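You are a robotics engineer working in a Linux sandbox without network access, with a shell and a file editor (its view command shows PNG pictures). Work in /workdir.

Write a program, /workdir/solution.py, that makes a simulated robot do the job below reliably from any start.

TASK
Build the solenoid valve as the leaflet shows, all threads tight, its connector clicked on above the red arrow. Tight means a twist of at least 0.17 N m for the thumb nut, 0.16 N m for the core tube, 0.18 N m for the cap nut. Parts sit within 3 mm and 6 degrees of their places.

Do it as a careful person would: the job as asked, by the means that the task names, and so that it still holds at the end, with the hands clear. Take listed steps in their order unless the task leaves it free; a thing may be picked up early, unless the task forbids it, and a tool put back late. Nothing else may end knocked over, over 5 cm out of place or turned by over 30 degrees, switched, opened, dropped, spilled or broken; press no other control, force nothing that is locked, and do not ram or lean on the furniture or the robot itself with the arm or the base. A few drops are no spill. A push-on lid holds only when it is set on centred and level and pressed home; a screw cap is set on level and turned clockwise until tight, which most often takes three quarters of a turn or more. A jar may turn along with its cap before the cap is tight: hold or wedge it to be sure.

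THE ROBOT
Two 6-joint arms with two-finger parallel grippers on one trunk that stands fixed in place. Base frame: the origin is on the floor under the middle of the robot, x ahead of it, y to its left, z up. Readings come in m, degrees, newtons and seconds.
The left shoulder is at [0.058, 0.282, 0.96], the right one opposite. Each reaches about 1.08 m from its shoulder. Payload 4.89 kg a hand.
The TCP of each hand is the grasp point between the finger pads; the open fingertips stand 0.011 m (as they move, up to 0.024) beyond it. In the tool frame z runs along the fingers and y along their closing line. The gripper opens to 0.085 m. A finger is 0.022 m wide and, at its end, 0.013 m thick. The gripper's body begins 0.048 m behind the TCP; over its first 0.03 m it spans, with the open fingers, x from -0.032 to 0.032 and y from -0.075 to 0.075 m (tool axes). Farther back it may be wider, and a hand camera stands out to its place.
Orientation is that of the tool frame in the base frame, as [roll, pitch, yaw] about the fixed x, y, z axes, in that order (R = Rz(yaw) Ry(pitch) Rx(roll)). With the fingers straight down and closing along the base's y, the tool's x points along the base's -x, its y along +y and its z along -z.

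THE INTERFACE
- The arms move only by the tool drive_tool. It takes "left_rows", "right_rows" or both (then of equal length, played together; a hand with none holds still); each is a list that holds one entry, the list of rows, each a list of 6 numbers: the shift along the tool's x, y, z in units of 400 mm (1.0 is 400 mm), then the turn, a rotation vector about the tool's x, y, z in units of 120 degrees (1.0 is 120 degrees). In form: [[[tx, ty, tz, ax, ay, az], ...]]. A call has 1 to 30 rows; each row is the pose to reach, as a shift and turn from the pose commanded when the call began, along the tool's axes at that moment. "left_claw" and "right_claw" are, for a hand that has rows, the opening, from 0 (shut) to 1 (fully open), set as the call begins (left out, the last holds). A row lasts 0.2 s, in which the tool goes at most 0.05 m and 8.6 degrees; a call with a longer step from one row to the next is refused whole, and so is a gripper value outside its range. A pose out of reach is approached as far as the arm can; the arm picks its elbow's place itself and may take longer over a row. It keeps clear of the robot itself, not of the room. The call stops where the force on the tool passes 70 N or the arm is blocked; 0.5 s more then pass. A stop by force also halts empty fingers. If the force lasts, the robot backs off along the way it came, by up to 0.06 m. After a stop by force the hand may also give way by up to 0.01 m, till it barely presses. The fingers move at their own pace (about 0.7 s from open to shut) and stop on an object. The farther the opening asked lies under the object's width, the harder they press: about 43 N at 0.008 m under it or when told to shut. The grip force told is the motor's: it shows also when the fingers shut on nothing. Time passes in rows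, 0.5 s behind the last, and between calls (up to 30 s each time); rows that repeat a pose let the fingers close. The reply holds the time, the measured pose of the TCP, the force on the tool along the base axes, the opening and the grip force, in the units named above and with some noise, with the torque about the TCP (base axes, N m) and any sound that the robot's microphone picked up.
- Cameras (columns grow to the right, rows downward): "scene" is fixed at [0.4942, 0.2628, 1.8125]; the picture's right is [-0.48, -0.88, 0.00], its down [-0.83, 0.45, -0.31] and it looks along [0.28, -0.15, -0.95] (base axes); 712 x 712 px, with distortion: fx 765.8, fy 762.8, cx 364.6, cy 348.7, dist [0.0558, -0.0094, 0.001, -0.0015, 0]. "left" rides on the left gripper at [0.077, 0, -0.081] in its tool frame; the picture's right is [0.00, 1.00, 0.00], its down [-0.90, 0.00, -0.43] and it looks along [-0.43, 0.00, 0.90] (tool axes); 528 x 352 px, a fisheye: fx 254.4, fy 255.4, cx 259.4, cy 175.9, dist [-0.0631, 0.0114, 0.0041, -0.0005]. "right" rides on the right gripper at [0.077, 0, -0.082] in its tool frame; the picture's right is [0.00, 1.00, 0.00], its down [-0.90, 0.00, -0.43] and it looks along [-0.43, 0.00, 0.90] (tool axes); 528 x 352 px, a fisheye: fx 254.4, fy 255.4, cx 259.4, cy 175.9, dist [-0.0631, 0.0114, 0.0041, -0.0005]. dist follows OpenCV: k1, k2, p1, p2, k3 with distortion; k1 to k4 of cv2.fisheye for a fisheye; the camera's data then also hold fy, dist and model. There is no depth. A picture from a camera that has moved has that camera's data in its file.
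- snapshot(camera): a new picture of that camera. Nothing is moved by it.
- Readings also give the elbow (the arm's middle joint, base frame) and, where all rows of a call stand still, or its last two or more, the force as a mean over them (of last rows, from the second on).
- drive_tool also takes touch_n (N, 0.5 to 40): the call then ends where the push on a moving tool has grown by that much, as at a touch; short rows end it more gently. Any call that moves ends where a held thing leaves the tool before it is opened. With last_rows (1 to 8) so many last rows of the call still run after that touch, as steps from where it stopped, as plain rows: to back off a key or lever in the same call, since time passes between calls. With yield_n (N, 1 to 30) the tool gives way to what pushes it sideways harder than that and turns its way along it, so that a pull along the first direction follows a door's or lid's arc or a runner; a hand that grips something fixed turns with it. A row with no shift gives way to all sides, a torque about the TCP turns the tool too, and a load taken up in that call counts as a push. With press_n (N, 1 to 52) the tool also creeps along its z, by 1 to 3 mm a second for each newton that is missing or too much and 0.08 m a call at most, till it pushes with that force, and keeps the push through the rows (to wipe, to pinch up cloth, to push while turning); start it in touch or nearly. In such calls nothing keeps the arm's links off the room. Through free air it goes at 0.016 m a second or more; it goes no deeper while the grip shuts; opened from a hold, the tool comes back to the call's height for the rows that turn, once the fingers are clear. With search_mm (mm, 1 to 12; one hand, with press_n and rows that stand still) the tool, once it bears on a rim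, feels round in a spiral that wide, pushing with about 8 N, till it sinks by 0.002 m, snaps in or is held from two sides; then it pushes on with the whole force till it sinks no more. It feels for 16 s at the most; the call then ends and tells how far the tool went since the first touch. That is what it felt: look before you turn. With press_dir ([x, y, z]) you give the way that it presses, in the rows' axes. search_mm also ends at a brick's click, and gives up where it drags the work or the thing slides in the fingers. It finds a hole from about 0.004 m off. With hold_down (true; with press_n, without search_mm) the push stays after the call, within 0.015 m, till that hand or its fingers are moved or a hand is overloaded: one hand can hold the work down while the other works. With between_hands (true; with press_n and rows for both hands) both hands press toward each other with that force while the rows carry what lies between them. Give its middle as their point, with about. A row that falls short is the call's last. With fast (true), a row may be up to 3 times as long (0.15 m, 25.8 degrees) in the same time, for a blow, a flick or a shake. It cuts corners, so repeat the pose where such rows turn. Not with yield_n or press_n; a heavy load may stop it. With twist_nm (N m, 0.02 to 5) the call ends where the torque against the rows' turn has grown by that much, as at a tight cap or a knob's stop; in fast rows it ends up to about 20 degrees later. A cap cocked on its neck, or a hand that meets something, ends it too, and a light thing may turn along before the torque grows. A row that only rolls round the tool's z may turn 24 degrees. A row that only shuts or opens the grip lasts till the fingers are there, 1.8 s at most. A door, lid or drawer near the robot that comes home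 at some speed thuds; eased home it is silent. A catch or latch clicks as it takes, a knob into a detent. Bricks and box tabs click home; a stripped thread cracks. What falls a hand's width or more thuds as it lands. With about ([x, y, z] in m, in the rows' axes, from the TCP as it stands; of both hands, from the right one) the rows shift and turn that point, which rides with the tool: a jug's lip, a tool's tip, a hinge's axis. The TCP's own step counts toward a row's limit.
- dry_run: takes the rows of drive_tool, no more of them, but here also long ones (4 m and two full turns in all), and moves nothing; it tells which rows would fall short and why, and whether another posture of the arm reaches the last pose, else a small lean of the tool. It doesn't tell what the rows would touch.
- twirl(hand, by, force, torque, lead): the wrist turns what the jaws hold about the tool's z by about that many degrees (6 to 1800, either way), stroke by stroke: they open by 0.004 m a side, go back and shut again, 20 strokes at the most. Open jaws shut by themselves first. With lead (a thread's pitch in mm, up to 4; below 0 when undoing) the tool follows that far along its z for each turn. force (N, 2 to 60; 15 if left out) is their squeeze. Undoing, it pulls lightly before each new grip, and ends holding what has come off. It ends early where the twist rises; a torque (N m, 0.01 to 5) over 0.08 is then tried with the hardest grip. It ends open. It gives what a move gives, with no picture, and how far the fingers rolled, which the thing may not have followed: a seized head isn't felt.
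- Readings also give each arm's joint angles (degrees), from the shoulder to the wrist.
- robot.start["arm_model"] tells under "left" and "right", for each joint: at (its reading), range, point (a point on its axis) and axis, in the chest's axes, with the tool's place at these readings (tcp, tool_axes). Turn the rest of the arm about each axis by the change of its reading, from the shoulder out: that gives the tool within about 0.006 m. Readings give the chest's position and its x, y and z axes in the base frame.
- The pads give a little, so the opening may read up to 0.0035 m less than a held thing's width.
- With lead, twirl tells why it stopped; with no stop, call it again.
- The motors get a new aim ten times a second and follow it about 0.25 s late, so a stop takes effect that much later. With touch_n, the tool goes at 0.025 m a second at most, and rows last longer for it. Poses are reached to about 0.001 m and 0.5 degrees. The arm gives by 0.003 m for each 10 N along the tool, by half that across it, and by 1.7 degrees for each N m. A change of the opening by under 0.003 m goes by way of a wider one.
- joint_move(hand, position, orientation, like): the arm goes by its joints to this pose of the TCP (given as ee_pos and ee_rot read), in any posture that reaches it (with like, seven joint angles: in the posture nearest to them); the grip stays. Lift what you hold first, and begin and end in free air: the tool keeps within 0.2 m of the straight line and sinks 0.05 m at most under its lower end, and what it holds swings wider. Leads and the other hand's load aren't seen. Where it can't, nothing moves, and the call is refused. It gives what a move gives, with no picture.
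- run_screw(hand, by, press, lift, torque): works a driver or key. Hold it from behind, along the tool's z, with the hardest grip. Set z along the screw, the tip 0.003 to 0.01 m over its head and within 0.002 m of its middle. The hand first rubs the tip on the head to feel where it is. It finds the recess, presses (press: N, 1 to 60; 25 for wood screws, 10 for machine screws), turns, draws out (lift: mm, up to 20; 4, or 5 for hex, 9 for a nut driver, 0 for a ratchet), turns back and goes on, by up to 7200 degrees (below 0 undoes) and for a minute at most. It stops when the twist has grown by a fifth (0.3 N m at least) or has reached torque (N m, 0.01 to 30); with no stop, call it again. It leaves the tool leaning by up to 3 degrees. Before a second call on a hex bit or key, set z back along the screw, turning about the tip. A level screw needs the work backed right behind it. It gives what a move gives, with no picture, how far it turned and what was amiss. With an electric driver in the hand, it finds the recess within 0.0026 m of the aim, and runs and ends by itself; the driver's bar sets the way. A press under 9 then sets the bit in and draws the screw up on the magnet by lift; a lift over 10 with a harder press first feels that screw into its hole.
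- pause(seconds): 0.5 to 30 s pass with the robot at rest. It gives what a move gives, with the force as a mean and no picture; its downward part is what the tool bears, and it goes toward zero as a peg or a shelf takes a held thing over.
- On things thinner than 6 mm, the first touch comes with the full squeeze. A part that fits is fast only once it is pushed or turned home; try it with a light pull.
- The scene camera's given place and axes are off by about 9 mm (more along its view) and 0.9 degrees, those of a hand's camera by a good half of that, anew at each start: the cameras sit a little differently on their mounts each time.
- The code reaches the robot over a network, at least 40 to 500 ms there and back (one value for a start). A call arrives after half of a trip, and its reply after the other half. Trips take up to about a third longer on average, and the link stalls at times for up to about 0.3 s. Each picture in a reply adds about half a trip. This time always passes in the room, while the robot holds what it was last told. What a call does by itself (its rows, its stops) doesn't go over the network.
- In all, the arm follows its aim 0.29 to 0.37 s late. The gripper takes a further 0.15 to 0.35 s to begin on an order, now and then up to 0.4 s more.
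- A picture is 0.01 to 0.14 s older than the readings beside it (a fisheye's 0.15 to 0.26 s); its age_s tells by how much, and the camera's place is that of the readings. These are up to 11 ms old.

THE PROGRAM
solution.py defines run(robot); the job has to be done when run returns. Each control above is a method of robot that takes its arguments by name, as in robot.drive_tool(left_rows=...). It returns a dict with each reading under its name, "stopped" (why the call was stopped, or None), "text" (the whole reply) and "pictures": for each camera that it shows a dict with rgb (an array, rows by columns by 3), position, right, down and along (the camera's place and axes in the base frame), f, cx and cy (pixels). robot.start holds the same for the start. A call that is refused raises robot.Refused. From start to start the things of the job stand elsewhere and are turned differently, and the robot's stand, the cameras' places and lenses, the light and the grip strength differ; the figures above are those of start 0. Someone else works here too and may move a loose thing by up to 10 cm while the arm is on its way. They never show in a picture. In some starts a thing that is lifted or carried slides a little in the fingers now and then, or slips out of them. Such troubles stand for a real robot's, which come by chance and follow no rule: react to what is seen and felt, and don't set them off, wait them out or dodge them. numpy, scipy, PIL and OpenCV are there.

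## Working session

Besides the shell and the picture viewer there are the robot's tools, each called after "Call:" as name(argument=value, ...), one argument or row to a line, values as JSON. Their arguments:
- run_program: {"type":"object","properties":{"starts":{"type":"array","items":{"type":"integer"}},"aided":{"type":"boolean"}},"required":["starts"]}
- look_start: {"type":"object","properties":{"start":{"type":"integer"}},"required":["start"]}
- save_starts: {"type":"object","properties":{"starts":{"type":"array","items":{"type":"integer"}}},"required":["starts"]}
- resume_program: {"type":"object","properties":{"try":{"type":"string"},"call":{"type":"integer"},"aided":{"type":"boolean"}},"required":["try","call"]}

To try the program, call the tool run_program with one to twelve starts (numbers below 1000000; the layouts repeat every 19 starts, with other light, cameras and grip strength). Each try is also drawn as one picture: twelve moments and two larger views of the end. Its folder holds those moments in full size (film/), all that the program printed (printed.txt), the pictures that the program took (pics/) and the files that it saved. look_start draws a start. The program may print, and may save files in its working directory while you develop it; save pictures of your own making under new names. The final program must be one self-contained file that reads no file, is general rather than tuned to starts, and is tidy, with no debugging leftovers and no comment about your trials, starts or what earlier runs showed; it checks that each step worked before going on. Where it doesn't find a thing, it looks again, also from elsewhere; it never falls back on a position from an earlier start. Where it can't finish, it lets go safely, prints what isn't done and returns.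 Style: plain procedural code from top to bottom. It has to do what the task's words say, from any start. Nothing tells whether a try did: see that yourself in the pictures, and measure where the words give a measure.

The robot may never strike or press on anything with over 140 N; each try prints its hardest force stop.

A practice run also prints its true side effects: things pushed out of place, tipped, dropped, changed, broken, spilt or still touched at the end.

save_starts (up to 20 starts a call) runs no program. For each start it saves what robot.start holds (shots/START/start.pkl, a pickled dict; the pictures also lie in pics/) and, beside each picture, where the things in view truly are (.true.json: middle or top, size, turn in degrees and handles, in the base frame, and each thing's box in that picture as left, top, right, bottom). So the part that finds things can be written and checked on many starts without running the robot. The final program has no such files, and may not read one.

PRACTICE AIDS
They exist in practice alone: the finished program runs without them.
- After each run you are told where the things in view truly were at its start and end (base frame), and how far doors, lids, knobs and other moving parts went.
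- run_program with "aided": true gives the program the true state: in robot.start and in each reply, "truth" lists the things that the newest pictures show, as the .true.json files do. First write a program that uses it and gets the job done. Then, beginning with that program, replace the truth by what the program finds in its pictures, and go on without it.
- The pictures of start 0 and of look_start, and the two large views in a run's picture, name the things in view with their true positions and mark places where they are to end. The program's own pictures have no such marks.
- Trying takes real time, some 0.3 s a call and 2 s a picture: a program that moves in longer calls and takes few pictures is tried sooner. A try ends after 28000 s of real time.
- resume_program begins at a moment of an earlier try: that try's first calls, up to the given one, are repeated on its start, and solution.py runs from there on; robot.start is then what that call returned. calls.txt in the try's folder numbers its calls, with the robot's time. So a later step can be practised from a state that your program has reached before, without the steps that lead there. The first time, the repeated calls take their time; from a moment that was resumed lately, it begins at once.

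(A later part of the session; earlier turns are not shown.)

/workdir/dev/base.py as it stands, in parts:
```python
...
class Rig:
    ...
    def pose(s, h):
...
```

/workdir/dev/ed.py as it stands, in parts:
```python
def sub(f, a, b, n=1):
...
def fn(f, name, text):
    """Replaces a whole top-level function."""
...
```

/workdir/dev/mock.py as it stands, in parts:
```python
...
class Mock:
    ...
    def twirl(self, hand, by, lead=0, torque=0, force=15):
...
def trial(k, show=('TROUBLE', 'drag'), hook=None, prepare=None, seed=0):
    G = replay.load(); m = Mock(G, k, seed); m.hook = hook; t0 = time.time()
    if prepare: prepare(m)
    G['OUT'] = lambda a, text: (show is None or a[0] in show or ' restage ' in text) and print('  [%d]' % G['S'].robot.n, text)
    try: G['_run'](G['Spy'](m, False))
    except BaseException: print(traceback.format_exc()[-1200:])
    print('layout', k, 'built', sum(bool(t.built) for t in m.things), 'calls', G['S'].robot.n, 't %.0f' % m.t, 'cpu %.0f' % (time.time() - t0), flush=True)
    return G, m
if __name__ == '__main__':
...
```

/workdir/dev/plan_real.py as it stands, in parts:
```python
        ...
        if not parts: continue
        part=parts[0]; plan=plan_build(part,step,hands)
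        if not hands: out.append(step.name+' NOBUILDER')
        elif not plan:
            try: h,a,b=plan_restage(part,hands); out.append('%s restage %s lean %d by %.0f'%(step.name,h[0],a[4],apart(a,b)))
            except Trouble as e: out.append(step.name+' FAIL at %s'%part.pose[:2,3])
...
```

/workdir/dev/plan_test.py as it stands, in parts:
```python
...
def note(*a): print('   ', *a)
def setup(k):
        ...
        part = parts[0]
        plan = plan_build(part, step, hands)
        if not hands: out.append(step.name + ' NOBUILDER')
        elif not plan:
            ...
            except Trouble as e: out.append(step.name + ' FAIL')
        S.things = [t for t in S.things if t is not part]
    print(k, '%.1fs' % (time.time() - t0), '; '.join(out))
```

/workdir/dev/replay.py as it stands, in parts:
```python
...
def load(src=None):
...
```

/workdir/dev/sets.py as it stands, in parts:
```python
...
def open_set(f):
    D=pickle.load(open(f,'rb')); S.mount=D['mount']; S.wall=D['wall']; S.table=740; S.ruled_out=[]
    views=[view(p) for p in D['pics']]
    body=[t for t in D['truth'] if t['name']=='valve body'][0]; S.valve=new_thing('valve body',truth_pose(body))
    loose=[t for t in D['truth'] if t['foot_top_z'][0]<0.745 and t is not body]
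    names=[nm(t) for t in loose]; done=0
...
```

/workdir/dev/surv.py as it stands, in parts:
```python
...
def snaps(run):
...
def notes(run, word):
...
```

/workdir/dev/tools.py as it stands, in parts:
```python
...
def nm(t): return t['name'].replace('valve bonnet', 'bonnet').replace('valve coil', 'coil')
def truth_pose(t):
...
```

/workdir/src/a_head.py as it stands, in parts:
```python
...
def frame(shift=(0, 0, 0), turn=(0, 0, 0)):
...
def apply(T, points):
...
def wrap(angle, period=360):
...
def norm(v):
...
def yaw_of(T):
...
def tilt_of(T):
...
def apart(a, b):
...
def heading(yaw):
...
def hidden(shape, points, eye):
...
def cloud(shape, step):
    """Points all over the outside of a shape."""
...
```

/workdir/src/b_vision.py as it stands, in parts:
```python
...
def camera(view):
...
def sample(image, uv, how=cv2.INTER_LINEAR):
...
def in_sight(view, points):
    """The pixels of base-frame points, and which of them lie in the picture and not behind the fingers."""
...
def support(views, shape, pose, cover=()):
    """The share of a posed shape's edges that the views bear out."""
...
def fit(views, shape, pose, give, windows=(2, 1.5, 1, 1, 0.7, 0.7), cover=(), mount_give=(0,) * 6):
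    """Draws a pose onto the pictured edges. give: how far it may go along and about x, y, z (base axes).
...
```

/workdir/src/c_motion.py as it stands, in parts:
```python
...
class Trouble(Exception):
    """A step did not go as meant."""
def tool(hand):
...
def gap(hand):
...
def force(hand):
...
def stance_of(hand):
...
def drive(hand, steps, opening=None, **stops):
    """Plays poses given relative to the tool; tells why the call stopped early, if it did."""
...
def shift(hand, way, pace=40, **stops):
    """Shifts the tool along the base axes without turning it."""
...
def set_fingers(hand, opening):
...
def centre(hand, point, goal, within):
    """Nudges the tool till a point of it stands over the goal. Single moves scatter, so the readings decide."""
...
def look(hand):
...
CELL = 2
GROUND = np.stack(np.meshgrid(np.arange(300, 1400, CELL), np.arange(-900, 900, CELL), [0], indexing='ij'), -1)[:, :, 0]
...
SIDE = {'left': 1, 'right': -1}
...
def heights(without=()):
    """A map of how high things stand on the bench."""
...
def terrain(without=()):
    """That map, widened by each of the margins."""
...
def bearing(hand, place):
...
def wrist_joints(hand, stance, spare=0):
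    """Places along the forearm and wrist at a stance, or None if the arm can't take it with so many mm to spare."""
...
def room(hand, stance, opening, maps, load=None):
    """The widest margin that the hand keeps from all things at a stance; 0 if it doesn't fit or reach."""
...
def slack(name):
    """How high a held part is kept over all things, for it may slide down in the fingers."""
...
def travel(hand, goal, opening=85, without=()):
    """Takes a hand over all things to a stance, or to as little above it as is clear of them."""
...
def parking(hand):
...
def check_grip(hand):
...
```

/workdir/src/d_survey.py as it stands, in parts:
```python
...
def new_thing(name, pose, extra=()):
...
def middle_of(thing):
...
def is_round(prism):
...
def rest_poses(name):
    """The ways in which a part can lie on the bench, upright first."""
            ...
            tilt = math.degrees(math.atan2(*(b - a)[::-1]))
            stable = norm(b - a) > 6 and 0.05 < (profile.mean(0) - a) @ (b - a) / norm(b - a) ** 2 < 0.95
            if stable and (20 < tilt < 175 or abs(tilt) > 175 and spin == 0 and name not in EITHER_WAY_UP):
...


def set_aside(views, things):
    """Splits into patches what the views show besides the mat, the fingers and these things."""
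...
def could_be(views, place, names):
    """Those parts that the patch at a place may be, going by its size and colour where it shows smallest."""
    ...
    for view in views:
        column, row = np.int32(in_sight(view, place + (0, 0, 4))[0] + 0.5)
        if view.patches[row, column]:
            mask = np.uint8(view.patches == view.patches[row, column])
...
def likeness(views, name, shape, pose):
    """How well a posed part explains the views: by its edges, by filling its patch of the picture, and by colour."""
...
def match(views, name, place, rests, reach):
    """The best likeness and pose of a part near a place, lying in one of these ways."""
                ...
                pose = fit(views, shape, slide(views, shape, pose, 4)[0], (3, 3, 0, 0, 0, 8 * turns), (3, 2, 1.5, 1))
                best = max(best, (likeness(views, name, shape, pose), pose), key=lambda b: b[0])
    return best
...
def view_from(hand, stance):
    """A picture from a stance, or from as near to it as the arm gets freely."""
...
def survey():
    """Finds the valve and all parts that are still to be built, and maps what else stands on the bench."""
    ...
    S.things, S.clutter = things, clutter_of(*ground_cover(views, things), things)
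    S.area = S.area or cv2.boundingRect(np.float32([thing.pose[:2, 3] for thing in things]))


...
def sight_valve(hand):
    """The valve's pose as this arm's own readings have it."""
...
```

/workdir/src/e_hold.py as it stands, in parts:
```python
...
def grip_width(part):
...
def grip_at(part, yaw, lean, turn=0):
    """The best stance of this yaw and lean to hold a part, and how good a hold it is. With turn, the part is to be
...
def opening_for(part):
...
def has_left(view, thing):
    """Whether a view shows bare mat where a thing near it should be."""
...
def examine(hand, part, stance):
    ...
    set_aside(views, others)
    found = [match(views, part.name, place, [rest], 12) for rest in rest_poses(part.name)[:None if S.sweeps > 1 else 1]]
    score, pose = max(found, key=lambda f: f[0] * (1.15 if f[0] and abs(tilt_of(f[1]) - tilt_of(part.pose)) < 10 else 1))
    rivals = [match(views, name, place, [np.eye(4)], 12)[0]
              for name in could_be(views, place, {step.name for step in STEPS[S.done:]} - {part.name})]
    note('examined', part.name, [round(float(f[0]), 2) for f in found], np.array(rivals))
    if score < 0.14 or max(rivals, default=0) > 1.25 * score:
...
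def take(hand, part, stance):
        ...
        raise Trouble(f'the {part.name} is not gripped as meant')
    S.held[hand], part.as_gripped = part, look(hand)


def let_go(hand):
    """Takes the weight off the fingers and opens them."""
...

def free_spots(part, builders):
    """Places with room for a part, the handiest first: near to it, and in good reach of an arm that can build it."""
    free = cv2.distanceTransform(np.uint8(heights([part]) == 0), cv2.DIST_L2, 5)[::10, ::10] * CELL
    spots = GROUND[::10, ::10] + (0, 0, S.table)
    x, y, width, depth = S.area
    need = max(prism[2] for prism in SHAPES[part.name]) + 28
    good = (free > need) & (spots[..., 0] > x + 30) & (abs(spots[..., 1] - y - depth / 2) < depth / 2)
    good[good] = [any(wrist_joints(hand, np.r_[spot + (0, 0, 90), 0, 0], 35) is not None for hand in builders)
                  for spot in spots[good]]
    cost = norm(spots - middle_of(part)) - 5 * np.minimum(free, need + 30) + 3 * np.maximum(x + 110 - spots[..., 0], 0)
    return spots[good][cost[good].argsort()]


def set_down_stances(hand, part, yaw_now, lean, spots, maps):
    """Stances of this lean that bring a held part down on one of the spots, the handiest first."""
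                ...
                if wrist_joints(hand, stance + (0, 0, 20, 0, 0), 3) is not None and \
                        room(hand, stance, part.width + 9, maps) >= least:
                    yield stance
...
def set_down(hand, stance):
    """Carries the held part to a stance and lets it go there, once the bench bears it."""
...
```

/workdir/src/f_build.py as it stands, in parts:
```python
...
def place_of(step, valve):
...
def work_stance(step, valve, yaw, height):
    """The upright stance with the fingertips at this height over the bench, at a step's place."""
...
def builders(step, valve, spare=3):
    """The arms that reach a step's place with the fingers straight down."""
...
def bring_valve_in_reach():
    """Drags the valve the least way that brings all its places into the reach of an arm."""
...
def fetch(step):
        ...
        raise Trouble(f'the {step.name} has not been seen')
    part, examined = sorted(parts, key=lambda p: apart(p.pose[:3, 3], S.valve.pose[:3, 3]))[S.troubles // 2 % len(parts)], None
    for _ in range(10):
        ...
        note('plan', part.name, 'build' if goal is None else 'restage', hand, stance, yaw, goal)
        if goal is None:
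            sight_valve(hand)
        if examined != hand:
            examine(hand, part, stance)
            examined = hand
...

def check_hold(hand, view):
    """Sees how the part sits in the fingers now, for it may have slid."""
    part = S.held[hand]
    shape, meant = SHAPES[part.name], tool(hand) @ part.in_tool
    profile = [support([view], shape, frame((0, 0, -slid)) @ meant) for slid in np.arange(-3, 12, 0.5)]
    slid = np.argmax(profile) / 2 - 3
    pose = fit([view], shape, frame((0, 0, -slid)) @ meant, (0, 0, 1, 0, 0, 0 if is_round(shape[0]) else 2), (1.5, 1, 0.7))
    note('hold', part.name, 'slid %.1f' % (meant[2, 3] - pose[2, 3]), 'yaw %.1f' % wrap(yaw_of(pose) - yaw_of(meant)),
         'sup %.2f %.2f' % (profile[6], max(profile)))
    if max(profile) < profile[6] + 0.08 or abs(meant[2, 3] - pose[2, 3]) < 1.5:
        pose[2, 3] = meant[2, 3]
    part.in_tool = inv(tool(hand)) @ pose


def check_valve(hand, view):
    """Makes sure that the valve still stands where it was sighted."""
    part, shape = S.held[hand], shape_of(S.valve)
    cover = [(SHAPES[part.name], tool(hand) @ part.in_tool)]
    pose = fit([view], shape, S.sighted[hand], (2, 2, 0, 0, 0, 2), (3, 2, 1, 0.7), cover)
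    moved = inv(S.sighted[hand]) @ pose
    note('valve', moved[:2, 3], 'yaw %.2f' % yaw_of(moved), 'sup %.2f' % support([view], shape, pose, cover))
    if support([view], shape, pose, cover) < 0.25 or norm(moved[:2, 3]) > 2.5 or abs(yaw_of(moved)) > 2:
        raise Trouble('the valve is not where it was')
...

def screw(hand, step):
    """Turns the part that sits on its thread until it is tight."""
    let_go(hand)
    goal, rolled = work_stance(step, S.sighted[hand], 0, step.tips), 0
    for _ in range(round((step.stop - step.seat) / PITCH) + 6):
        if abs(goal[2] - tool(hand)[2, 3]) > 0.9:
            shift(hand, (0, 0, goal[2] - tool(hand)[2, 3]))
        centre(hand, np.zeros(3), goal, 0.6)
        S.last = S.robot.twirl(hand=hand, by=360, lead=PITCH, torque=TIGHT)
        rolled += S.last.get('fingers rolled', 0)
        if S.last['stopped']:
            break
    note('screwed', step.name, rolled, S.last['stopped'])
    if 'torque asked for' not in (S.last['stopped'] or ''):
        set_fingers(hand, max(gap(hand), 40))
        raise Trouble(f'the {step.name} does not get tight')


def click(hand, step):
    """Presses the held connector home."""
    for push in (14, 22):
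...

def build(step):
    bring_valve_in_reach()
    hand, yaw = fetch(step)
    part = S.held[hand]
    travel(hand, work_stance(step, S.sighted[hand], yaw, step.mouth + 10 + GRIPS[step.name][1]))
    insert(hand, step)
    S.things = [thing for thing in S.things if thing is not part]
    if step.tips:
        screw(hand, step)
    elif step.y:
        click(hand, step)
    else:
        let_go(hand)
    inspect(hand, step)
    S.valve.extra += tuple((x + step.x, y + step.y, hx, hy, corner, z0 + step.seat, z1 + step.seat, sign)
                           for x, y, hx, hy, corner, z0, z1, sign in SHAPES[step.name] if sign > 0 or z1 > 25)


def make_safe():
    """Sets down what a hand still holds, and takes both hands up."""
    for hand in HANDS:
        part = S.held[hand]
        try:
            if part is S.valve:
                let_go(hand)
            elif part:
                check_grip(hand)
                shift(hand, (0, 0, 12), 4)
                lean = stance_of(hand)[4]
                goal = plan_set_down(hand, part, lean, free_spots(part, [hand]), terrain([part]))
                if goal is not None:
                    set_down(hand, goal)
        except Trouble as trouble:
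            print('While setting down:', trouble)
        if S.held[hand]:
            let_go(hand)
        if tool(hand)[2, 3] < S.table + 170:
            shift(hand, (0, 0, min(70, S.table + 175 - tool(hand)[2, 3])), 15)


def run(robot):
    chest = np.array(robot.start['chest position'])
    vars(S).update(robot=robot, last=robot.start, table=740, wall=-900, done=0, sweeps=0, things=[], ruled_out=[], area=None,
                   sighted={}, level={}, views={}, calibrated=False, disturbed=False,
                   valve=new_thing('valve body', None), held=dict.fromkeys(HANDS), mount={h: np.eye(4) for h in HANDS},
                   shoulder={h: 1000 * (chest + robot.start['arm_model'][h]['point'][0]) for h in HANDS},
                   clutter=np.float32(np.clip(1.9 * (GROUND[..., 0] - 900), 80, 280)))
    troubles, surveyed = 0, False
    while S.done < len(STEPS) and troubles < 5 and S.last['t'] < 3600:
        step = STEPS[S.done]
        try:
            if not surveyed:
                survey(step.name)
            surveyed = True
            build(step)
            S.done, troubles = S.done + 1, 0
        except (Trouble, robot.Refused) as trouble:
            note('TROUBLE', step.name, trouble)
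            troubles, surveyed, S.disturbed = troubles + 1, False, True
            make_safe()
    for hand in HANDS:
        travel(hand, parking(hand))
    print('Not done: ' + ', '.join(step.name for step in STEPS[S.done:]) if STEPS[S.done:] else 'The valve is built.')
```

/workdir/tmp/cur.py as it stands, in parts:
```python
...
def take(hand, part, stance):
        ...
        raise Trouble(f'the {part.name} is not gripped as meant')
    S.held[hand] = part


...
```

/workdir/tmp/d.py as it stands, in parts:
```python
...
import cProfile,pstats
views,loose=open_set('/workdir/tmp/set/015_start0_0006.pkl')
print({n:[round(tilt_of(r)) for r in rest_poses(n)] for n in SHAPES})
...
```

```bash
cd /workdir; export OMP_NUM_THREADS=1; python3 - <<'E'
import sys; sys.path.insert(0,'dev')
from ed import *
sub('e',"    S.held[hand], part.as_gripped = part, look(hand)\n","    S.held[hand] = part\n")
sub('f',"""        if goal is None:
            return hand, yaw
""","""        if goal is None:
            part.as_gripped = look(hand), part.in_tool
            return hand, yaw
""")
fn('f','check_hold','''
def check_hold(hand, view):
    """Sees how the part sits in the fingers now. A slide shows against the picture taken when it was gripped."""
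    part = S.held[hand]
    shape, (before, in_tool) = SHAPES[part.name], part.as_gripped
    points = cloud(shape, 0.7 + shape[0][2] / 40)
    points = apply(in_tool, points[~hidden(shape, points, apply(inv(before.tool @ in_tool), camera(before)[:3, 3]))])
    uv, shown = in_sight(before, apply(before.tool, points))
    then, slides, alike = sample(before.field, uv[None])[0], np.arange(0, slack(part.name), 0.4), []
    for slid in slides:
        uv, still = in_sight(view, apply(view.tool, points + (0, 0, slid)))
        a, b = then[shown & still].ravel(), sample(view.field, uv[None])[0][shown & still].ravel()
        alike.append(a @ b / (norm(a) * norm(b) + 1e-6))
    slid = slides[np.argmax(alike)] if max(alike) > alike[0] + 0.08 else 0
    in_tool = frame((0, 0, slid)) @ in_tool
    seen = inv(view.tool) @ fit([view], shape, view.tool @ in_tool, (0.4, 0.4, 1, 0, 0, 0 if is_round(shape[0]) else 3),
                                (2.5, 1.5, 1, 0.7))
    note('hold', part.name, 'slid %.1f alike %.2f %.2f' % (slid, alike[0], max(alike)), 'fit', seen[:3, 3] - in_tool[:3, 3],
         'yaw %.1f' % yaw_of(inv(in_tool) @ seen))
    seen[::2, 3] = in_tool[0, 3], in_tool[2, 3]
    part.in_tool = seen
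''')
sub('f',"    seen[::2, 3] = in_tool[0, 3], in_tool[2, 3]\n","    seen[[0, 2], 3] = in_tool[[0, 2], 3]\n")
fn('f','aim','''
def aim(hand, place, within):
    """Brings the held part over its place, turned as it has to be."""
    part = S.held[hand]
    for _ in range(0 if is_round(SHAPES[part.name][0]) else 3):
        turn = wrap(yaw_of(place) - yaw_of(tool(hand) @ part.in_tool), 180)
        if abs(turn) > 0.3:
            drive(hand, [frame(turn=(0, 0, -turn * share)) for share in (0.5, 1, 1)])
    centre(hand, part.in_tool[:3, 3], place[:3, 3], within)


def lower(hand, height):
    """Lowers the held part's foot gently to a height; tells whether it touched on the way."""
    touched = shift(hand, (0, 0, height - foot(hand)[2]), 1.3, touch_n=3)
    check_grip(hand)
    return bool(touched)


def feel_in(hand, place):
    """Rubs the held part lightly over ever farther points round its place; tells whether it sank."""
    top = foot(hand)[2]
    for k in range(12):
        way = np.r_[(place[:3, 3] + 0.5 * math.sqrt(k) * heading(137.5 * k) - foot(hand))[:2], 0] @ tool(hand)[:3, :3]
        drive(hand, [frame(way * share) for share in (0.33, 0.67, 1, 1)], press_n=3)
        check_grip(hand)
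        if foot(hand)[2] < top - 1.5:
            note('felt in', k, (foot(hand) - place[:3, 3])[:2], foot(hand)[2] - top, force(hand))
            return True
    return False
''')
fn('f','insert','''
def insert(hand, step, place):
    """Lowers the held part into its place, feeling for the way in where it meets a rim."""
    part, near = S.held[hand], min(2.5, (step.mouth - step.stop) / 2)
    for _ in range(3):
        view = look(hand)
        check_hold(hand, view)
        check_valve(hand, view)
        aim(hand, place, 1.0)
        if not lower(hand, step.mouth + 3):
            aim(hand, place, 0.4)
        off = foot(hand) - place[:3, 3]
        for _ in range(4):
            touched = lower(hand, step.stop - 4)
            note('down', part.name, 'aimed', off[:2], 'at', (foot(hand) - place[:3, 3])[:2], 'over stop %.1f' % (foot(hand)[2] - step.stop), force(hand), touched)
            if not touched:
                raise Trouble(f'nothing bears the {part.name}')
            if clicks_on(hand, step) if step.y else foot(hand)[2] < step.stop + near:
                return
            if not feel_in(hand, place):
                break
        shift(hand, (0, 0, step.mouth + slack(part.name) - foot(hand)[2]), 3)
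    raise Trouble(f'the {part.name} does not go in')
''')
fn('f','click','''
def clicks_on(hand, step):
    """Presses the held connector, and tells whether it went home."""
    for push in (14, 19) if foot(hand)[2] < step.mouth + 2 else ():
        drive(hand, [np.eye(4)] * 8, press_n=push)
        note('pressed', push, foot(hand)[2] - step.seat, force(hand), [l for l in S.last['text'].split('\\n') if 'heard' in l])
        check_grip(hand)
        if 'snap' in S.last['text'] or 'click' in S.last['text']:
            return True
    return False
''')
fn('f','inspect','''
def built(steps):
    """What these steps add to the valve body's shape."""
    return tuple((x + step.x, y + step.y, hx, hy, corner, z0 + step.seat, z1 + step.seat, sign) for step in steps
                 for x, y, hx, hy, corner, z0, z1, sign in SHAPES[step.name] if sign > 0 or z1 > 25)


def inspect(hand, step):
    """Looks at a step's part on the valve. Gives its pose against its place, and how well the pictures bear it out."""
    valve = sight_valve(hand)
    shape, place = SHAPES[step.name], place_of(step, valve)
    cover = [(SHAPES['valve body'] + built(other for other in STEPS[:S.done] if other is not step), valve)]
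    facing = bearing(hand, place[:3, 3]) + 9 * SIDE[hand]
    yaws = facing + np.array([45, -45]) * np.sign(stance_of(hand)[3] - facing + 1e-6)
    S.things.append(new_thing(step.name, place))
    views = [view_from(hand, work_stance(step, valve, yaw, step.stop + 20) + np.r_[25 * heading(yaw), 0, 0]) for yaw in yaws]
    S.things.pop()
    give = (1.5, 1.5, 2, 2, 2, 0 if is_round(shape[0]) else 4)
    tries = [fit(views, shape, frame((0, 0, high)) @ place, give, (3, 2, 1.5, 1, 0.7), cover) for high in (0, 4, 8, 13, 18)]
    scores = [support(views, shape, pose, cover) for pose in tries]
    best = int(np.argmax(np.array(scores) - (0, 0.1, 0.1, 0.1, 0.1)))
    off = inv(place) @ tries[best]
    note('inspected', step.name, off[:3, 3], 'tilt %.1f yaw %.1f' % (tilt_of(off), yaw_of(off)), np.array(scores))
    return off, scores[best]
''')
fn('f','build','''
def build(step):
    """Does one step of the leaflet, and sees that it worked."""
    bring_valve_in_reach()
    hand = min(builders(step, S.valve.pose), key=lambda h: apart(S.shoulder[h], S.valve.pose[:3, 3]) - 200 * (h in S.sighted))
    on_bench, to_build = ([thing.name for thing in things].count(step.name) for things in (S.things, STEPS[S.done:]))
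    if not (S.troubles and on_bench < to_build and inspect(hand, step)[1] > 0.45):
        aside = np.eye(4)
        if step.name == 'connector':
            coil = inspect(hand, STEPS[9])[0]
            aside = frame((0, 0, 0), (0, 0, yaw_of(coil)))
        hand, yaw = fetch(step)
        travel(hand, work_stance(step, S.sighted[hand], yaw, step.mouth + 10 + GRIPS[step.name][1]))
        insert(hand, step, place_of(step, S.sighted[hand] @ aside))
        S.things = [thing for thing in S.things if thing is not S.held[hand]]
        let_go(hand)
    if step.tips:
        screw(hand, step)
    off, score = inspect(hand, step)
    if score < 0.15 or off[2, 3] > 4:
        raise Trouble(f'the {step.name} does not sit right')
    S.done += 1
    S.valve.extra = built(STEPS[:S.done])
''')
fn('f','screw','''
def screw(hand, step):
    """Turns the part that sits on its thread until it is tight."""
    valve, rolled = S.sighted[hand], 0
    goal = work_stance(step, valve, bearing(hand, valve[:3, 3]) + 9 * SIDE[hand], step.tips)
    if apart(tool(hand)[:3, 3], goal) > 3:
        travel(hand, goal, grip_width(new_thing(step.name, np.eye(4))) + 9)
    for _ in range(round((step.stop - step.seat) / PITCH) + 6):
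        if abs(goal[2] - tool(hand)[2, 3]) > 0.9:
            shift(hand, (0, 0, goal[2] - tool(hand)[2, 3]), 4, touch_n=6)
        centre(hand, np.zeros(3), goal, 0.6)
        S.last = S.robot.twirl(hand=hand, by=360, lead=PITCH, torque=TIGHT)
        rolled += S.last.get('fingers rolled', 0)
        if S.last['stopped']:
            break
    note('screwed', step.name, rolled, S.last['stopped'])
    if 'torque asked for' not in (S.last['stopped'] or ''):
        set_fingers(hand, max(gap(hand), 40))
        raise Trouble(f'the {step.name} does not get tight')
''')
fn('f','make_safe','''
def make_safe():
    """Sets down what a hand still holds, and takes both hands up."""
    for hand in HANDS:
        part = S.held[hand]
        try:
            if part and part is not S.valve:
                check_grip(hand)
                shift(hand, (0, 0, 12), 4)
                stance = stance_of(hand)
                goal = next(set_down_stances(hand, part, *stance[3:], free_spots(part, [hand]), terrain([part])), None)
                if goal is not None:
                    set_down(hand, goal)
        except Trouble as trouble:
            print('While setting down:', trouble)
        if S.held[hand]:
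            let_go(hand)
        if tool(hand)[2, 3] < S.table + 170:
            shift(hand, (0, 0, min(70, S.table + 175 - tool(hand)[2, 3])), 15)
''')
fn('f','run','''
def run(robot):
    chest = np.array(robot.start['chest position'])
    vars(S).update(robot=robot, last=robot.start, table=740, wall=-900, done=0, troubles=0, sweeps=0, things=[], doubted=[],
                   area=None, sighted={}, level={}, views={}, calibrated=False,
                   valve=new_thing('valve body', None), held=dict.fromkeys(HANDS), mount={h: np.eye(4) for h in HANDS},
                   shoulder={h: 1000 * (chest + robot.start['arm_model'][h]['point'][0]) for h in HANDS},
                   clutter=np.float32(np.clip(1.9 * (GROUND[..., 0] - 900), 80, 280)))
    while S.done < len(STEPS) and S.troubles < 5 and S.last['t'] < 3600:
        try:
            if S.troubles or not S.sweeps:
                survey()
            build(STEPS[S.done])
            S.troubles = 0
        except (Trouble, robot.Refused) as trouble:
            note('TROUBLE', STEPS[S.done].name, trouble)
            S.troubles += 1
            make_safe()
    try:
        for hand in HANDS:
            travel(hand, parking(hand))
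    except (Trouble, robot.Refused) as trouble:
        print('While parking:', trouble)
    print('Not done: ' + ', '.join(step.name for step in STEPS[S.done:]) if STEPS[S.done:] else 'The valve is built.')
''')
sub('/workdir/dev/plan_real.py',"part=parts[0]; plan=plan_build(part,step,hands)","part=parts[0]; S.doubted=[]")
sub('/workdir/dev/plan_real.py',"""        elif not plan:
            try: h,a,b=plan_restage(part,hands); out.append(""","""        else:
            try: h,a,y,b=plan_move(part,step,None); b is None or out.append(""")
sub('/workdir/dev/plan_test.py',"        plan = plan_build(part, step, hands)\n","        S.doubted = []\n")
sub('/workdir/dev/plan_test.py',"""        elif not plan:
            try: h, a, b = plan_restage(part, hands); out.append(""","""        else:
            try: h, a, y, b = plan_move(part, step, None); b is None or out.append(""")
sub('/workdir/dev/plan_test.py',"        S.things = [t for t in S.things if t is not part]\n","        S.things = [t for t in S.things if t is not part]; S.done += 1; S.valve.extra = built(STEPS[:S.done])\n")
sub('/workdir/dev/sets.py',"S.ruled_out=[]","S.doubted=[]")
E
python3 -m pyflakes --version; (python3 dev/plan_test.py 0 1 2 3 4 5 6 7 8 9 > tmp/o1 2>&1 &  python3 dev/plan_test.py 10 11 12 13 14 15 16 17 18 > tmp/o2 2>&1; wait); cat tmp/o1 tmp/o2
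```

```text
0 25.5s small spring restage r lean 0 by 221; core tube restage r lean 0 by 307; coil ring restage r lean 0 by 79; cap nut restage r lean 0 by 298
1 16.1s small spring restage r lean 0 by 119; coil ring restage r lean 0 by 207; cap nut restage r lean 15 by 270
2 10.7s plunger restage r lean -25 by 113
3 17.2s plunger restage l lean 15 by 99; small spring restage r lean 0 by 182; coil restage r lean 0 by 196; coil ring restage r lean 0 by 278; cap nut restage r lean -25 by 424; connector restage r lean 0 by 181
4 4.4s connector restage r lean 0 by 207
5 5.9s coil ring restage l lean 15 by 68
6 16.2s diaphragm restage l lean 0 by 88; thumb nut restage l lean 15 by 135; thumb nut restage l lean 0 by 134
7 8.6s large spring restage l lean -15 by 66
8 19.2s strainer restage l lean -25 by 126; large spring restage l lean -25 by 99; bonnet restage l lean 15 by 238
9 7.6s thumb nut restage l lean 0 by 179
10 20.2s strainer restage l lean 0 by 459; large spring restage l lean 0 by 369; thumb nut restage l lean 0 by 174; coil ring restage r lean -25 by 114; connector NOBUILDER
11 20.5s diaphragm restage l lean -15 by 211; thumb nut restage l lean 15 by 95; plunger restage r lean -43 by 179; coil restage r lean 15 by 29; connector restage r lean 15 by 66
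12 10.4s cap nut restage r lean -25 by 110; connector restage r lean -15 by 86
13 0.5s strainer NOBUILDER; diaphragm NOBUILDER; large spring NOBUILDER; bonnet NOBUILDER; thumb nut NOBUILDER; plunger NOBUILDER; small spring NOBUILDER; core tube NOBUILDER; coil NOBUILDER; coil ring NOBUILDER; cap nut NOBUILDER; connector NOBUILDER
14 6.3s 
15 21.7s diaphragm restage l lean 0 by 170; large spring restage l lean 0 by 351; bonnet FAIL; thumb nut restage l lean 0 by 341; thumb nut NOBUILDER
16 7.2s strainer restage l lean -15 by 97; coil restage r lean 0 by 44
17 7.2s thumb nut NOBUILDER; core tube NOBUILDER; coil NOBUILDER; coil ring restage r lean 0 by 189; cap nut NOBUILDER; connector NOBUILDER
18 11.9s core tube restage r lean -25 by 106
python3.13: No module named pyflakes
```

```bash
cd /workdir; export OMP_NUM_THREADS=1; python3 - <<'E'
import sys; sys.path.insert(0,'dev')
from ed import *
sub('f',"""    S.things.append(new_thing(step.name, place))
    views""","    views")
sub('f',"""for yaw in yaws]
    S.things.pop()
""","for yaw in yaws]\n")
fn('f','build','''
def is_there(hand, step):
    """Whether a part that has gone from the bench sits at its place already."""
    on_bench, to_build = ([thing.name for thing in things].count(step.name) for things in (S.things, STEPS[S.done:]))
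    if not S.troubles or on_bench == to_build:
        return False
    S.valve.extra = built(STEPS[:S.done + 1])
    return inspect(hand, step)[1] > 0.45


def build(step):
    """Does one step of the leaflet, and sees that it worked."""
    bring_valve_in_reach()
    hand = min(builders(step, S.valve.pose), key=lambda h: apart(S.shoulder[h], S.valve.pose[:3, 3]) - 200 * (h in S.sighted))
    if not is_there(hand, step):
        S.valve.extra = built(STEPS[:S.done])
        turned = yaw_of(inspect(hand, STEPS[9])[0]) if step.name == 'connector' else 0
        hand, yaw = fetch(step)
        travel(hand, work_stance(step, S.sighted[hand], yaw, step.mouth + 10 + GRIPS[step.name][1]))
        insert(hand, step, place_of(step, S.sighted[hand] @ frame(turn=(0, 0, turned))))
        S.things = [thing for thing in S.things if thing is not S.held[hand]]
        S.valve.extra = built(STEPS[:S.done + 1])
        let_go(hand)
    if step.tips:
        screw(hand, step)
    off, score = inspect(hand, step)
    if score < 0.15 or off[2, 3] > 4:
        raise Trouble(f'the {step.name} does not sit right')
    S.done += 1
''')
E
cat > tmp/x.py <<'E'
import sys; sys.path.insert(0,'/workdir/dev')
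from plan_test import *
setup(15); print([(t.name,t.pose[:2,3].round().tolist(),round(yaw_of(t.pose))) for t in S.things]); print(S.shoulder)
part=[t for t in S.things if t.name=='bonnet'][0]; maps=terrain([part])
for lean in (0,15,28,35):
  for yaw in range(-40,90,20):
    st,w=grip_at(part,yaw,lean); print(lean,yaw,round(w,1),[ (wrist_joints(h,st) is not None, room(h,st,opening_for(part),maps)) for h in HANDS][0],end=' | ')
  print()
E
python3 tmp/x.py
```

```text
[('valve body', [870.0, -94.0], -176), ('strainer', [735.0, -156.0], -88), ('diaphragm', [694.0, 350.0], 15), ('large spring', [866.0, 368.0], -115), ('bonnet', [848.0, 221.0], -81), ('plunger', [663.0, -25.0], 133), ('small spring', [751.0, 101.0], 138), ('coil', [741.0, 10.0], -177), ('coil ring', [805.0, -280.0], 45), ('thumb nut', [922.0, 345.0], -76), ('thumb nut', [940.0, 99.0], -121), ('core tube', [910.0, -273.0], -20), ('cap nut', [726.0, -367.0], 2), ('connector', [686.0, -124.0], -56)]
{'left': array([ 59.9, 420.2, 960.2]), 'right': array([  59.9, -419.8,  960.2])}
0 -40 9.0 (True, 20) | 0 -20 9.0 (True, 20) | 0 0 9.0 (True, 20) | 0 20 9.0 (True, 20) | 0 40 9.0 (True, 20) | 0 60 9.0 (True, 20) | 0 80 9.0 (True, 20) | 
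15 -40 8.8 (True, 20) | 15 -20 8.8 (True, 20) | 15 0 8.8 (True, 20) | 15 20 8.8 (True, 20) | 15 40 8.8 (True, 20) | 15 60 8.8 (True, 20) | 15 80 8.8 (True, 20) | 
28 -40 8.2 (True, 20) | 28 -20 8.2 (True, 20) | 28 0 8.2 (True, 20) | 28 20 8.2 (True, 20) | 28 40 8.2 (True, 20) | 28 60 8.2 (True, 20) | 28 80 8.2 (True, 20) | 
35 -40 8.1 (True, 20) | 35 -20 8.1 (True, 20) | 35 0 8.1 (True, 20) | 35 20 8.1 (True, 20) | 35 40 8.1 (True, 20) | 35 60 8.1 (True, 20) | 35 80 8.1 (True, 20) | 
```

View /workdir/shots/15/pics/000_scene.png

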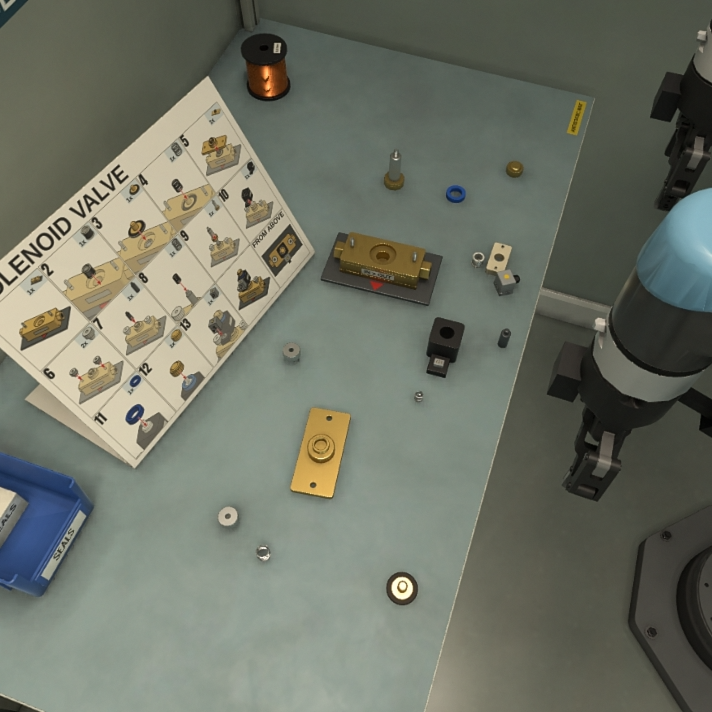

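```bash
cd /workdir; export OMP_NUM_THREADS=1; python3 - <<'E'
import sys; sys.path.insert(0,'dev')
from ed import *
fn('e','free_spots','''
def free_spots(part, builders):
    """Places with room for a part, the handiest first: near to it, and in good reach of an arm that can build it."""
    free = cv2.distanceTransform(np.uint8(heights([part]) == 0), cv2.DIST_L2, 5)[::10, ::10] * CELL
    spots = GROUND[::10, ::10] + (0, 0, S.table)
    long, wide = (max(prism[side] for prism in SHAPES[part.name]) for side in (2, 3))
    good = (free > wide + 22) & (spots[..., 0] > 650) & (abs(spots[..., 1]) < 450)
    good[good] = [any(wrist_joints(hand, np.r_[spot + (0, 0, 90), 0, 0], 35) is not None for hand in builders)
                  for spot in spots[good]]
    cost = norm(spots - middle_of(part)) - 6 * np.minimum(free, long + 55) + 3 * np.maximum(720 - spots[..., 0], 0)
    return spots[good][cost[good].argsort()]
''')
sub('e',"room(hand, stance, part.width + 9, maps) >= least","room(hand, stance, part.width + 9, maps, part) >= least")
sub('d',"    S.area = S.area or cv2.boundingRect(np.float32([thing.pose[:2, 3] for thing in things]))\n","")
sub('f',"area=None, ","")
E
python3 dev/plan_test.py 15 8 3 | cut -c1-250; cat > tmp/m1.py <<'E'
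import sys; sys.path.insert(0,'/workdir/dev')
from mock import *
trial(int(sys.argv[1]), None)
E
nohup python3 tmp/m1.py 15 > tmp/m15.txt 2>&1 &
cat > tmp/x.py <<'E'
# examine's scores on recorded close views
import sys; sys.path.insert(0,'/workdir/dev')
from sets import *
import tools; tools.note=lambda *a:None
for run in ['015_start0','015_start2','015_start16']:
    P=snaps(run); D=pickle.load(open('/workdir/tmp/set/%s_0006.pkl'%run,'rb')); S.mount=D['mount']; S.wall=D['wall']
    for n,t in notes(run,'examined'):
        name=t[9:t.index(' [')]; ks=sorted(k for k in P if k<=n)[-2:]; vs=[view(P[k]) for k in ks]; T=P[ks[-1]]['truth']; tl=vs[-1].tool[:3,3]
        c=[x for x in T if nm(x)==name]
        if not c: print(run,n,name,'not in truth'); continue
        me=min(c,key=lambda x:apart(np.array(x['centre'])*1000,tl)); pose=truth_pose(me)
        others=[new_thing(nm(x),truth_pose(x)) for x in T if x is not me and nm(x) in SHAPES and x['foot_top_z'][0]<0.745]
        set_aside(vs,others); S.valve=new_thing('valve body',None); t0=time.time()
        f=[round(float(match(vs,name,pose[:3,3],[r],12)[0]),2) for r in rest_poses(name)]
        riv={m:round(float(match(vs,m,pose[:3,3],[np.eye(4)],12)[0]),2) for m in could_be(vs,pose[:3,3],{s.name for s in STEPS}-{name})}
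        print(run[4:],n,name,f,{k:v for k,v in riv.items() if v>0.1},[o.name for o in others if any(has_left(v,o) for v in vs)],'%.0fs'%(time.time()-t0),flush=True)
E
python3 tmp/x.py
```

```text
15 20.1s diaphragm restage l lean 0 by 170; large spring restage l lean 0 by 254; bonnet restage l lean 0 by 169; thumb nut restage l lean 0 by 274; thumb nut NOBUILDER
8 15.6s strainer restage l lean -25 by 126; large spring restage l lean -25 by 99; bonnet restage l lean 15 by 257
3 12.7s plunger restage l lean 15 by 99; small spring restage r lean 0 by 89; coil restage r lean 0 by 176; coil ring restage r lean 0 by 156; cap nut restage r lean -25 by 389; connector restage r lean 0 by 103
start0 73 strainer [0.66, 0.45, 0.29] {'large spring': 0.28, 'plunger': 0.14, 'small spring': 0.16} [] 2s
start0 95 diaphragm [0.8, 0.23, 0.22] {'cap nut': 0.31, 'core tube': 0.2} [] 2s
start0 115 large spring [0.36, 0.23] {'plunger': 0.11, 'small spring': 0.11, 'strainer': 0.12} [] 1s
start0 134 bonnet [0.76, 0.25, 0.04, 0.24, 0.03, 0.04, 0.24, 0.03] {'core tube': 0.11} [] 10s
start0 157 thumb nut [0.28, 0.15, 0.12, 0.09] {} [] 2s
start0 192 thumb nut [0.45, 0.22, 0.17, 0.14] {'connector': 0.11} [] 3s
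start0 239 plunger [0.3, 0.26, 0.06] {'large spring': 0.19, 'small spring': 0.11} [] 2s
start0 287 plunger [0.6, 0.49, 0.16] {'large spring': 0.31, 'small spring': 0.26} [] 2s
start0 337 small spring [0.43, 0.31] {'large spring': 0.14, 'plunger': 0.11} [] 1s
start0 358 small spring [0.28, 0.25] {} [] 1s
start0 386 core tube [0.45, 0.07, 0.04] {'cap nut': 0.13, 'connector': 0.18, 'diaphragm': 0.18} [] 3s
start0 430 core tube [0.48, 0.08, 0.05] {'cap nut': 0.16, 'connector': 0.15, 'thumb nut': 0.17} [] 4s
start0 449 core tube [0.51, 0.14, 0.05] {'cap nut': 0.18, 'diaphragm': 0.19} [] 3s
start0 474 coil [0.81, 0.56, 0.35, 0.18, 0.3, 0.38] {} [] 6s
start0 520 coil [0.8, 0.56, 0.31, 0.22, 0.28, 0.39] {} [] 5s
start0 565 coil [0.81, 0.56, 0.33, 0.2, 0.3, 0.35] {} [] 4s
start0 610 coil [0.81, 0.57, 0.32, 0.19, 0.3, 0.37] {} [] 4s
start0 656 coil [0.78, 0.55, 0.31, 0.22, 0.29, 0.36] {} [] 4s
start2 72 strainer [0.57, 0.38, 0.27] {'large spring': 0.23, 'plunger': 0.11, 'small spring': 0.12} [] 2s
start2 102 diaphragm [0.78, 0.38, 0.43] {'cap nut': 0.25} [] 3sTraceback (most recent call last):
  File "/workdir/tmp/x.py", line 15, in <module>
    riv={m:round(float(match(vs,m,pose[:3,3],[np.eye(4)],12)[0]),2) for m in could_be(vs,pose[:3,3],{s.name for s in STEPS}-{name})}
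                                                                             ~~~~~~~~^^^^^^^^^^^^^^^^^^^^^^^^^^^^^^^^^^^^^^^^^^^^^^
  File "sol", line 698, in could_be
IndexError: index 352 is out of bounds for axis 0 with size 352
```

```bash
cd /workdir; export OMP_NUM_THREADS=1; python3 - <<'E'
import sys; sys.path.insert(0,'dev')
from ed import *
sub('d','''        column, row = np.int32(in_sight(view, place + (0, 0, 4))[0] + 0.5)
        if view.patches[row, column]:''','''        uv, sighted = in_sight(view, place + (0, 0, 4))
        column, row = np.int32(uv + 0.5)
        if sighted and view.patches[row, column]:''')
sub('d',"norm(b - a) > 6 and","norm(b - a) > 7.5 and")
sub('d',"""                best = max(best, (likeness(views, name, shape, pose), pose), key=lambda b: b[0])""","""                score = likeness(views, name, shape, pose) * (1 if tilt_of(rest) < 5 else 0.85)
                best = max(best, (score, pose), key=lambda b: b[0])""")
sub('e',"""    found = [match(views, part.name, place, [rest], 12) for rest in rest_poses(part.name)[:None if S.sweeps > 1 else 1]]
    score, pose = max(found, key=lambda f: f[0] * (1.15 if f[0] and abs(tilt_of(f[1]) - tilt_of(part.pose)) < 10 else 1))
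""","""    score, pose = match(views, part.name, place, rest_poses(part.name)[:None if S.sweeps > 1 else 1], 12)
""")
sub('e',"[round(float(f[0]), 2) for f in found], np.array(rivals))","score, np.array(rivals))")
E
cat tmp/m15.txt | cut -c1-170 | tail -n 60
```

```text
  [3] wall -601.0 0.84 0.17 
  [33] TROUBLE strainer the valve body is not to be seen 
  [64] TROUBLE strainer the valve body is not to be seen 
  [95] TROUBLE strainer the valve body is not to be seen 
  [125] TROUBLE strainer the valve body is not to be seen 
  [156] TROUBLE strainer the valve body is not to be seen 
Not done: strainer, diaphragm, large spring, bonnet, thumb nut, thumb nut, plunger, small spring, core tube, coil, coil ring, cap nut, connector
layout 15 built 0 calls 159 t 305 cpu 75
```

```bash
cd /workdir; export OMP_NUM_THREADS=1; python3 - <<'E'
import sys; sys.path.insert(0,'dev')
from ed import *
sub('/workdir/dev/mock.py',"    if prepare: prepare(m)\n","""    if prepare: prepare(m)
    like, could = G['likeness'], G['could_be']; G['colour_fit'] = lambda *a: 1.0
    def near(name, p): return any(t.name == name and G['apart'](t.pose[:3, 3], p) < (70 if name in ('valve body', 'bonnet', 'coil') else 25) for t in m.things)
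    G['has_bright_rim'] = lambda v, pose: near('strainer', pose[:3, 3])
    G['could_be'] = lambda v, place, names: [n for n in names if near(n, place)]
""")
E
(timeout 560 python3 tmp/m1.py 15 > tmp/m15.txt 2>&1 & timeout 560 python3 tmp/m1.py 11 > tmp/m11.txt 2>&1; wait); cut -c1-150 tmp/m15.txt | grep -v ' seen \| valve \[\| arrow\|found' | head -n 70; grep 'TROUBLE\|MOCK\|layout\|Error' tmp/m11.txt | head
```

```text
  [3] wall -601.0 0.84 0.17 
  [50] calibrated left [869.82 -93.82 740.7 ] -176.04 [-3.45 -1.72  1.15] [0.87 0.84 0.85 0.82 0.76 0.79 0.77 0.73] <true [870. -94. 740.] yaw -176 ti
  [67] calibrated right [869.99 -94.02 740.21] -176.01 [-3.52  2.95 -1.  ] [0.81 0.76 0.8  0.83 0.77 0.71 0.84 0.78] <true [870. -94. 740.] yaw -176 t
  [67] drag right 16 180 0 [869.99 -94.02 773.01   3.99   0.  ] 
  [67] sighted right [869.99 -94.02 740.21] -176.01 0.79 <true [870. -94. 740.] yaw -176 tilt 0>
  [70] held valve body [ 0.13  0.   32.79] 56.01 0 
  [81] sighted right [853.87 -94.03 740.21] -176.0 0.81 <true [854. -94. 740.] yaw -176 tilt 0>
  [81] plan strainer build right [ 734.98 -156.19  774.75  140.      0.  ] 70.0 None 
  [85] examined strainer 0.89 [] 
  [85] plan strainer build right [ 734.86 -155.87  774.96  140.      0.  ] 70.0 None 
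  [88] held strainer [ 0.07  0.   34.69] 17.99 0 
  [91] hold strainer slid 0.0 alike 0.95 0.95 fit [0.37 0.32 0.17] yaw -0.0 <true [854. -94. 792.] yaw -158 tilt 0>
  [93] down strainer aimed [0.   0.07] at [0.   0.07] over stop -0.5 [0 0 0] True 
  [99] inspected strainer [-0.23  0.05  0.39] tilt 0.8 yaw 0.0 [0.86 0.86 0.58 0.55 0.52] <true [854. -94. 756.] yaw -158 tilt 0>
  [99] plan diaphragm restage left [694.03 349.83 772.6  -30.     0.  ] None [700.  180.  772.3 -30.    0. ] 
  [104] examined diaphragm 0.65 [] 
  [104] plan diaphragm restage left [694.07 349.98 773.3   60.     0.  ] None [700.  180.  772.3  60.    0. ] 
  [107] held diaphragm [ 0.14  0.   32.6 ] 11.37 0 
  [109] set down diaphragm -0.1 
  [110] plan diaphragm build right [699.73 179.88 772.3    0.     0.  ] 10.0 None 
  [115] examined diaphragm 0.69 [] 
  [115] plan diaphragm build right [699.51 179.84 772.81   0.     0.  ] 10.0 None 
  [118] held diaphragm [-0.01  0.   32.59] 11.37 0 
  [121] hold diaphragm slid 0.0 alike 0.96 0.96 fit [-0.06 -0.04  0.09] yaw 0.0 <true [854. -94. 794.] yaw 25 tilt 0>
  [123] down diaphragm aimed [0.25 0.2 ] at [0.25 0.2 ] over stop -0.6 [0 0 0] True 
  [128] inspected diaphragm [0.92 0.19 5.57] tilt 5.1 yaw -0.0 [0.56 0.55 0.55 0.56 0.21] <true [854. -94. 774.] yaw 25 tilt 0>
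  [128] TROUBLE diaphragm the diaphragm does not sit right 
  [168] sighted right [853.88 -94.03 740.21] -176.01 0.83 <true [854. -94. 740.] yaw -176 tilt 0>
  [172] inspected diaphragm [0.86 0.25 5.49] tilt 4.5 yaw -0.1 [0.55 0.56 0.55 0.55 0.22] <true [854. -94. 774.] yaw 25 tilt 0>
  [176] inspected diaphragm [0.84 0.25 5.47] tilt 4.1 yaw -0.1 [0.56 0.56 0.56 0.56 0.22] <true [854. -94. 774.] yaw 25 tilt 0>
  [176] TROUBLE diaphragm the diaphragm does not sit right 
  [216] sighted right [853.88 -94.03 740.21] -176.01 0.83 <true [854. -94. 740.] yaw -176 tilt 0>
  [220] inspected diaphragm [0.87 0.27 5.53] tilt 4.6 yaw -0.1 [0.56 0.56 0.56 0.56 0.22] <true [854. -94. 774.] yaw 25 tilt 0>
  [224] inspected diaphragm [0.89 0.23 5.5 ] tilt 4.4 yaw -0.1 [0.55 0.55 0.55 0.55 0.22] <true [854. -94. 774.] yaw 25 tilt 0>
  [224] TROUBLE diaphragm the diaphragm does not sit right 
  [264] sighted right [853.88 -94.03 740.21] -176.01 0.83 <true [854. -94. 740.] yaw -176 tilt 0>
  [268] inspected diaphragm [0.86 0.24 5.47] tilt 4.4 yaw -0.1 [0.56 0.56 0.55 0.55 0.22] <true [854. -94. 774.] yaw 25 tilt 0>
  [272] inspected diaphragm [0.88 0.29 5.57] tilt 4.3 yaw -0.1 [0.55 0.55 0.54 0.55 0.21] <true [854. -94. 774.] yaw 25 tilt 0>
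  [272] TROUBLE diaphragm the diaphragm does not sit right 
  [312] sighted right [853.88 -94.03 740.21] -176.01 0.83 <true [854. -94. 740.] yaw -176 tilt 0>
  [316] inspected diaphragm [0.84 0.27 5.54] tilt 4.6 yaw -0.1 [0.56 0.55 0.55 0.55 0.21] <true [854. -94. 774.] yaw 25 tilt 0>
  [320] inspected diaphragm [0.87 0.2  5.54] tilt 4.2 yaw -0.0 [0.56 0.56 0.56 0.56 0.22] <true [854. -94. 774.] yaw 25 tilt 0>
  [320] TROUBLE diaphragm the diaphragm does not sit right 
Not done: diaphragm, large spring, bonnet, thumb nut, thumb nut, plunger, small spring, core tube, coil, coil ring, cap nut, connector
layout 15 built 2 calls 323 t 644 cpu 317
  [117] TROUBLE diaphragm the diaphragm does not sit right 
  [165] TROUBLE diaphragm the diaphragm does not sit right 
  [212] TROUBLE diaphragm the diaphragm does not sit right 
  [260] TROUBLE diaphragm the diaphragm does not sit right 
  [308] TROUBLE diaphragm the diaphragm does not sit right 
layout 11 built 2 calls 311 t 618 cpu 317
```

```bash
cd /workdir; export OMP_NUM_THREADS=1; python3 - <<'E'
import sys; sys.path.insert(0,'dev')
from ed import *
sub('f',"""    give = (1.5, 1.5, 2, 2, 2, 0 if is_round(shape[0]) else 4)
    tries = [fit(views, shape, frame((0, 0, high)) @ place, give, (3, 2, 1.5, 1, 0.7), cover) for high in (0, 4, 8, 13, 18)]""","""    give = (1, 1, 0.3, 0.5, 0.5, 0 if is_round(shape[0]) else 4)
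    tries = [fit(views, shape, frame((0, 0, high)) @ place, give, (2, 1.5, 1, 0.7), cover) for high in (0, 4, 8, 13, 18)]""")
sub('f',"        raise Trouble(f'the {step.name} does not sit right')","        note('SUSPECT', step.name)")
E
(timeout 575 python3 tmp/m1.py 15 > tmp/m15.txt 2>&1 & timeout 575 python3 tmp/m1.py 11 > tmp/m11.txt 2>&1; wait); for f in 15 11; do grep 'TROUBLE\|MOCK\|layout\|Error\|SUSP\|built' tmp/m$f.txt | head; tail -n 2 tmp/m$f.txt | cut -c1-150; done
```

```text
The valve is built.
layout 15 built 13 calls 431 t 1574 cpu 216
The valve is built.
layout 15 built 13 calls 431 t 1574 cpu 216
  [226] TROUBLE plunger the plunger has not been seen 
  [269] TROUBLE plunger the plunger has not been seen 
  [312] TROUBLE plunger the plunger has not been seen 
  [356] TROUBLE plunger the plunger has not been seen 
  [400] TROUBLE plunger the plunger has not been seen 
layout 11 built 6 calls 403 t 1170 cpu 260
Not done: plunger, small spring, core tube, coil, coil ring, cap nut, connector
layout 11 built 6 calls 403 t 1170 cpu 260
```

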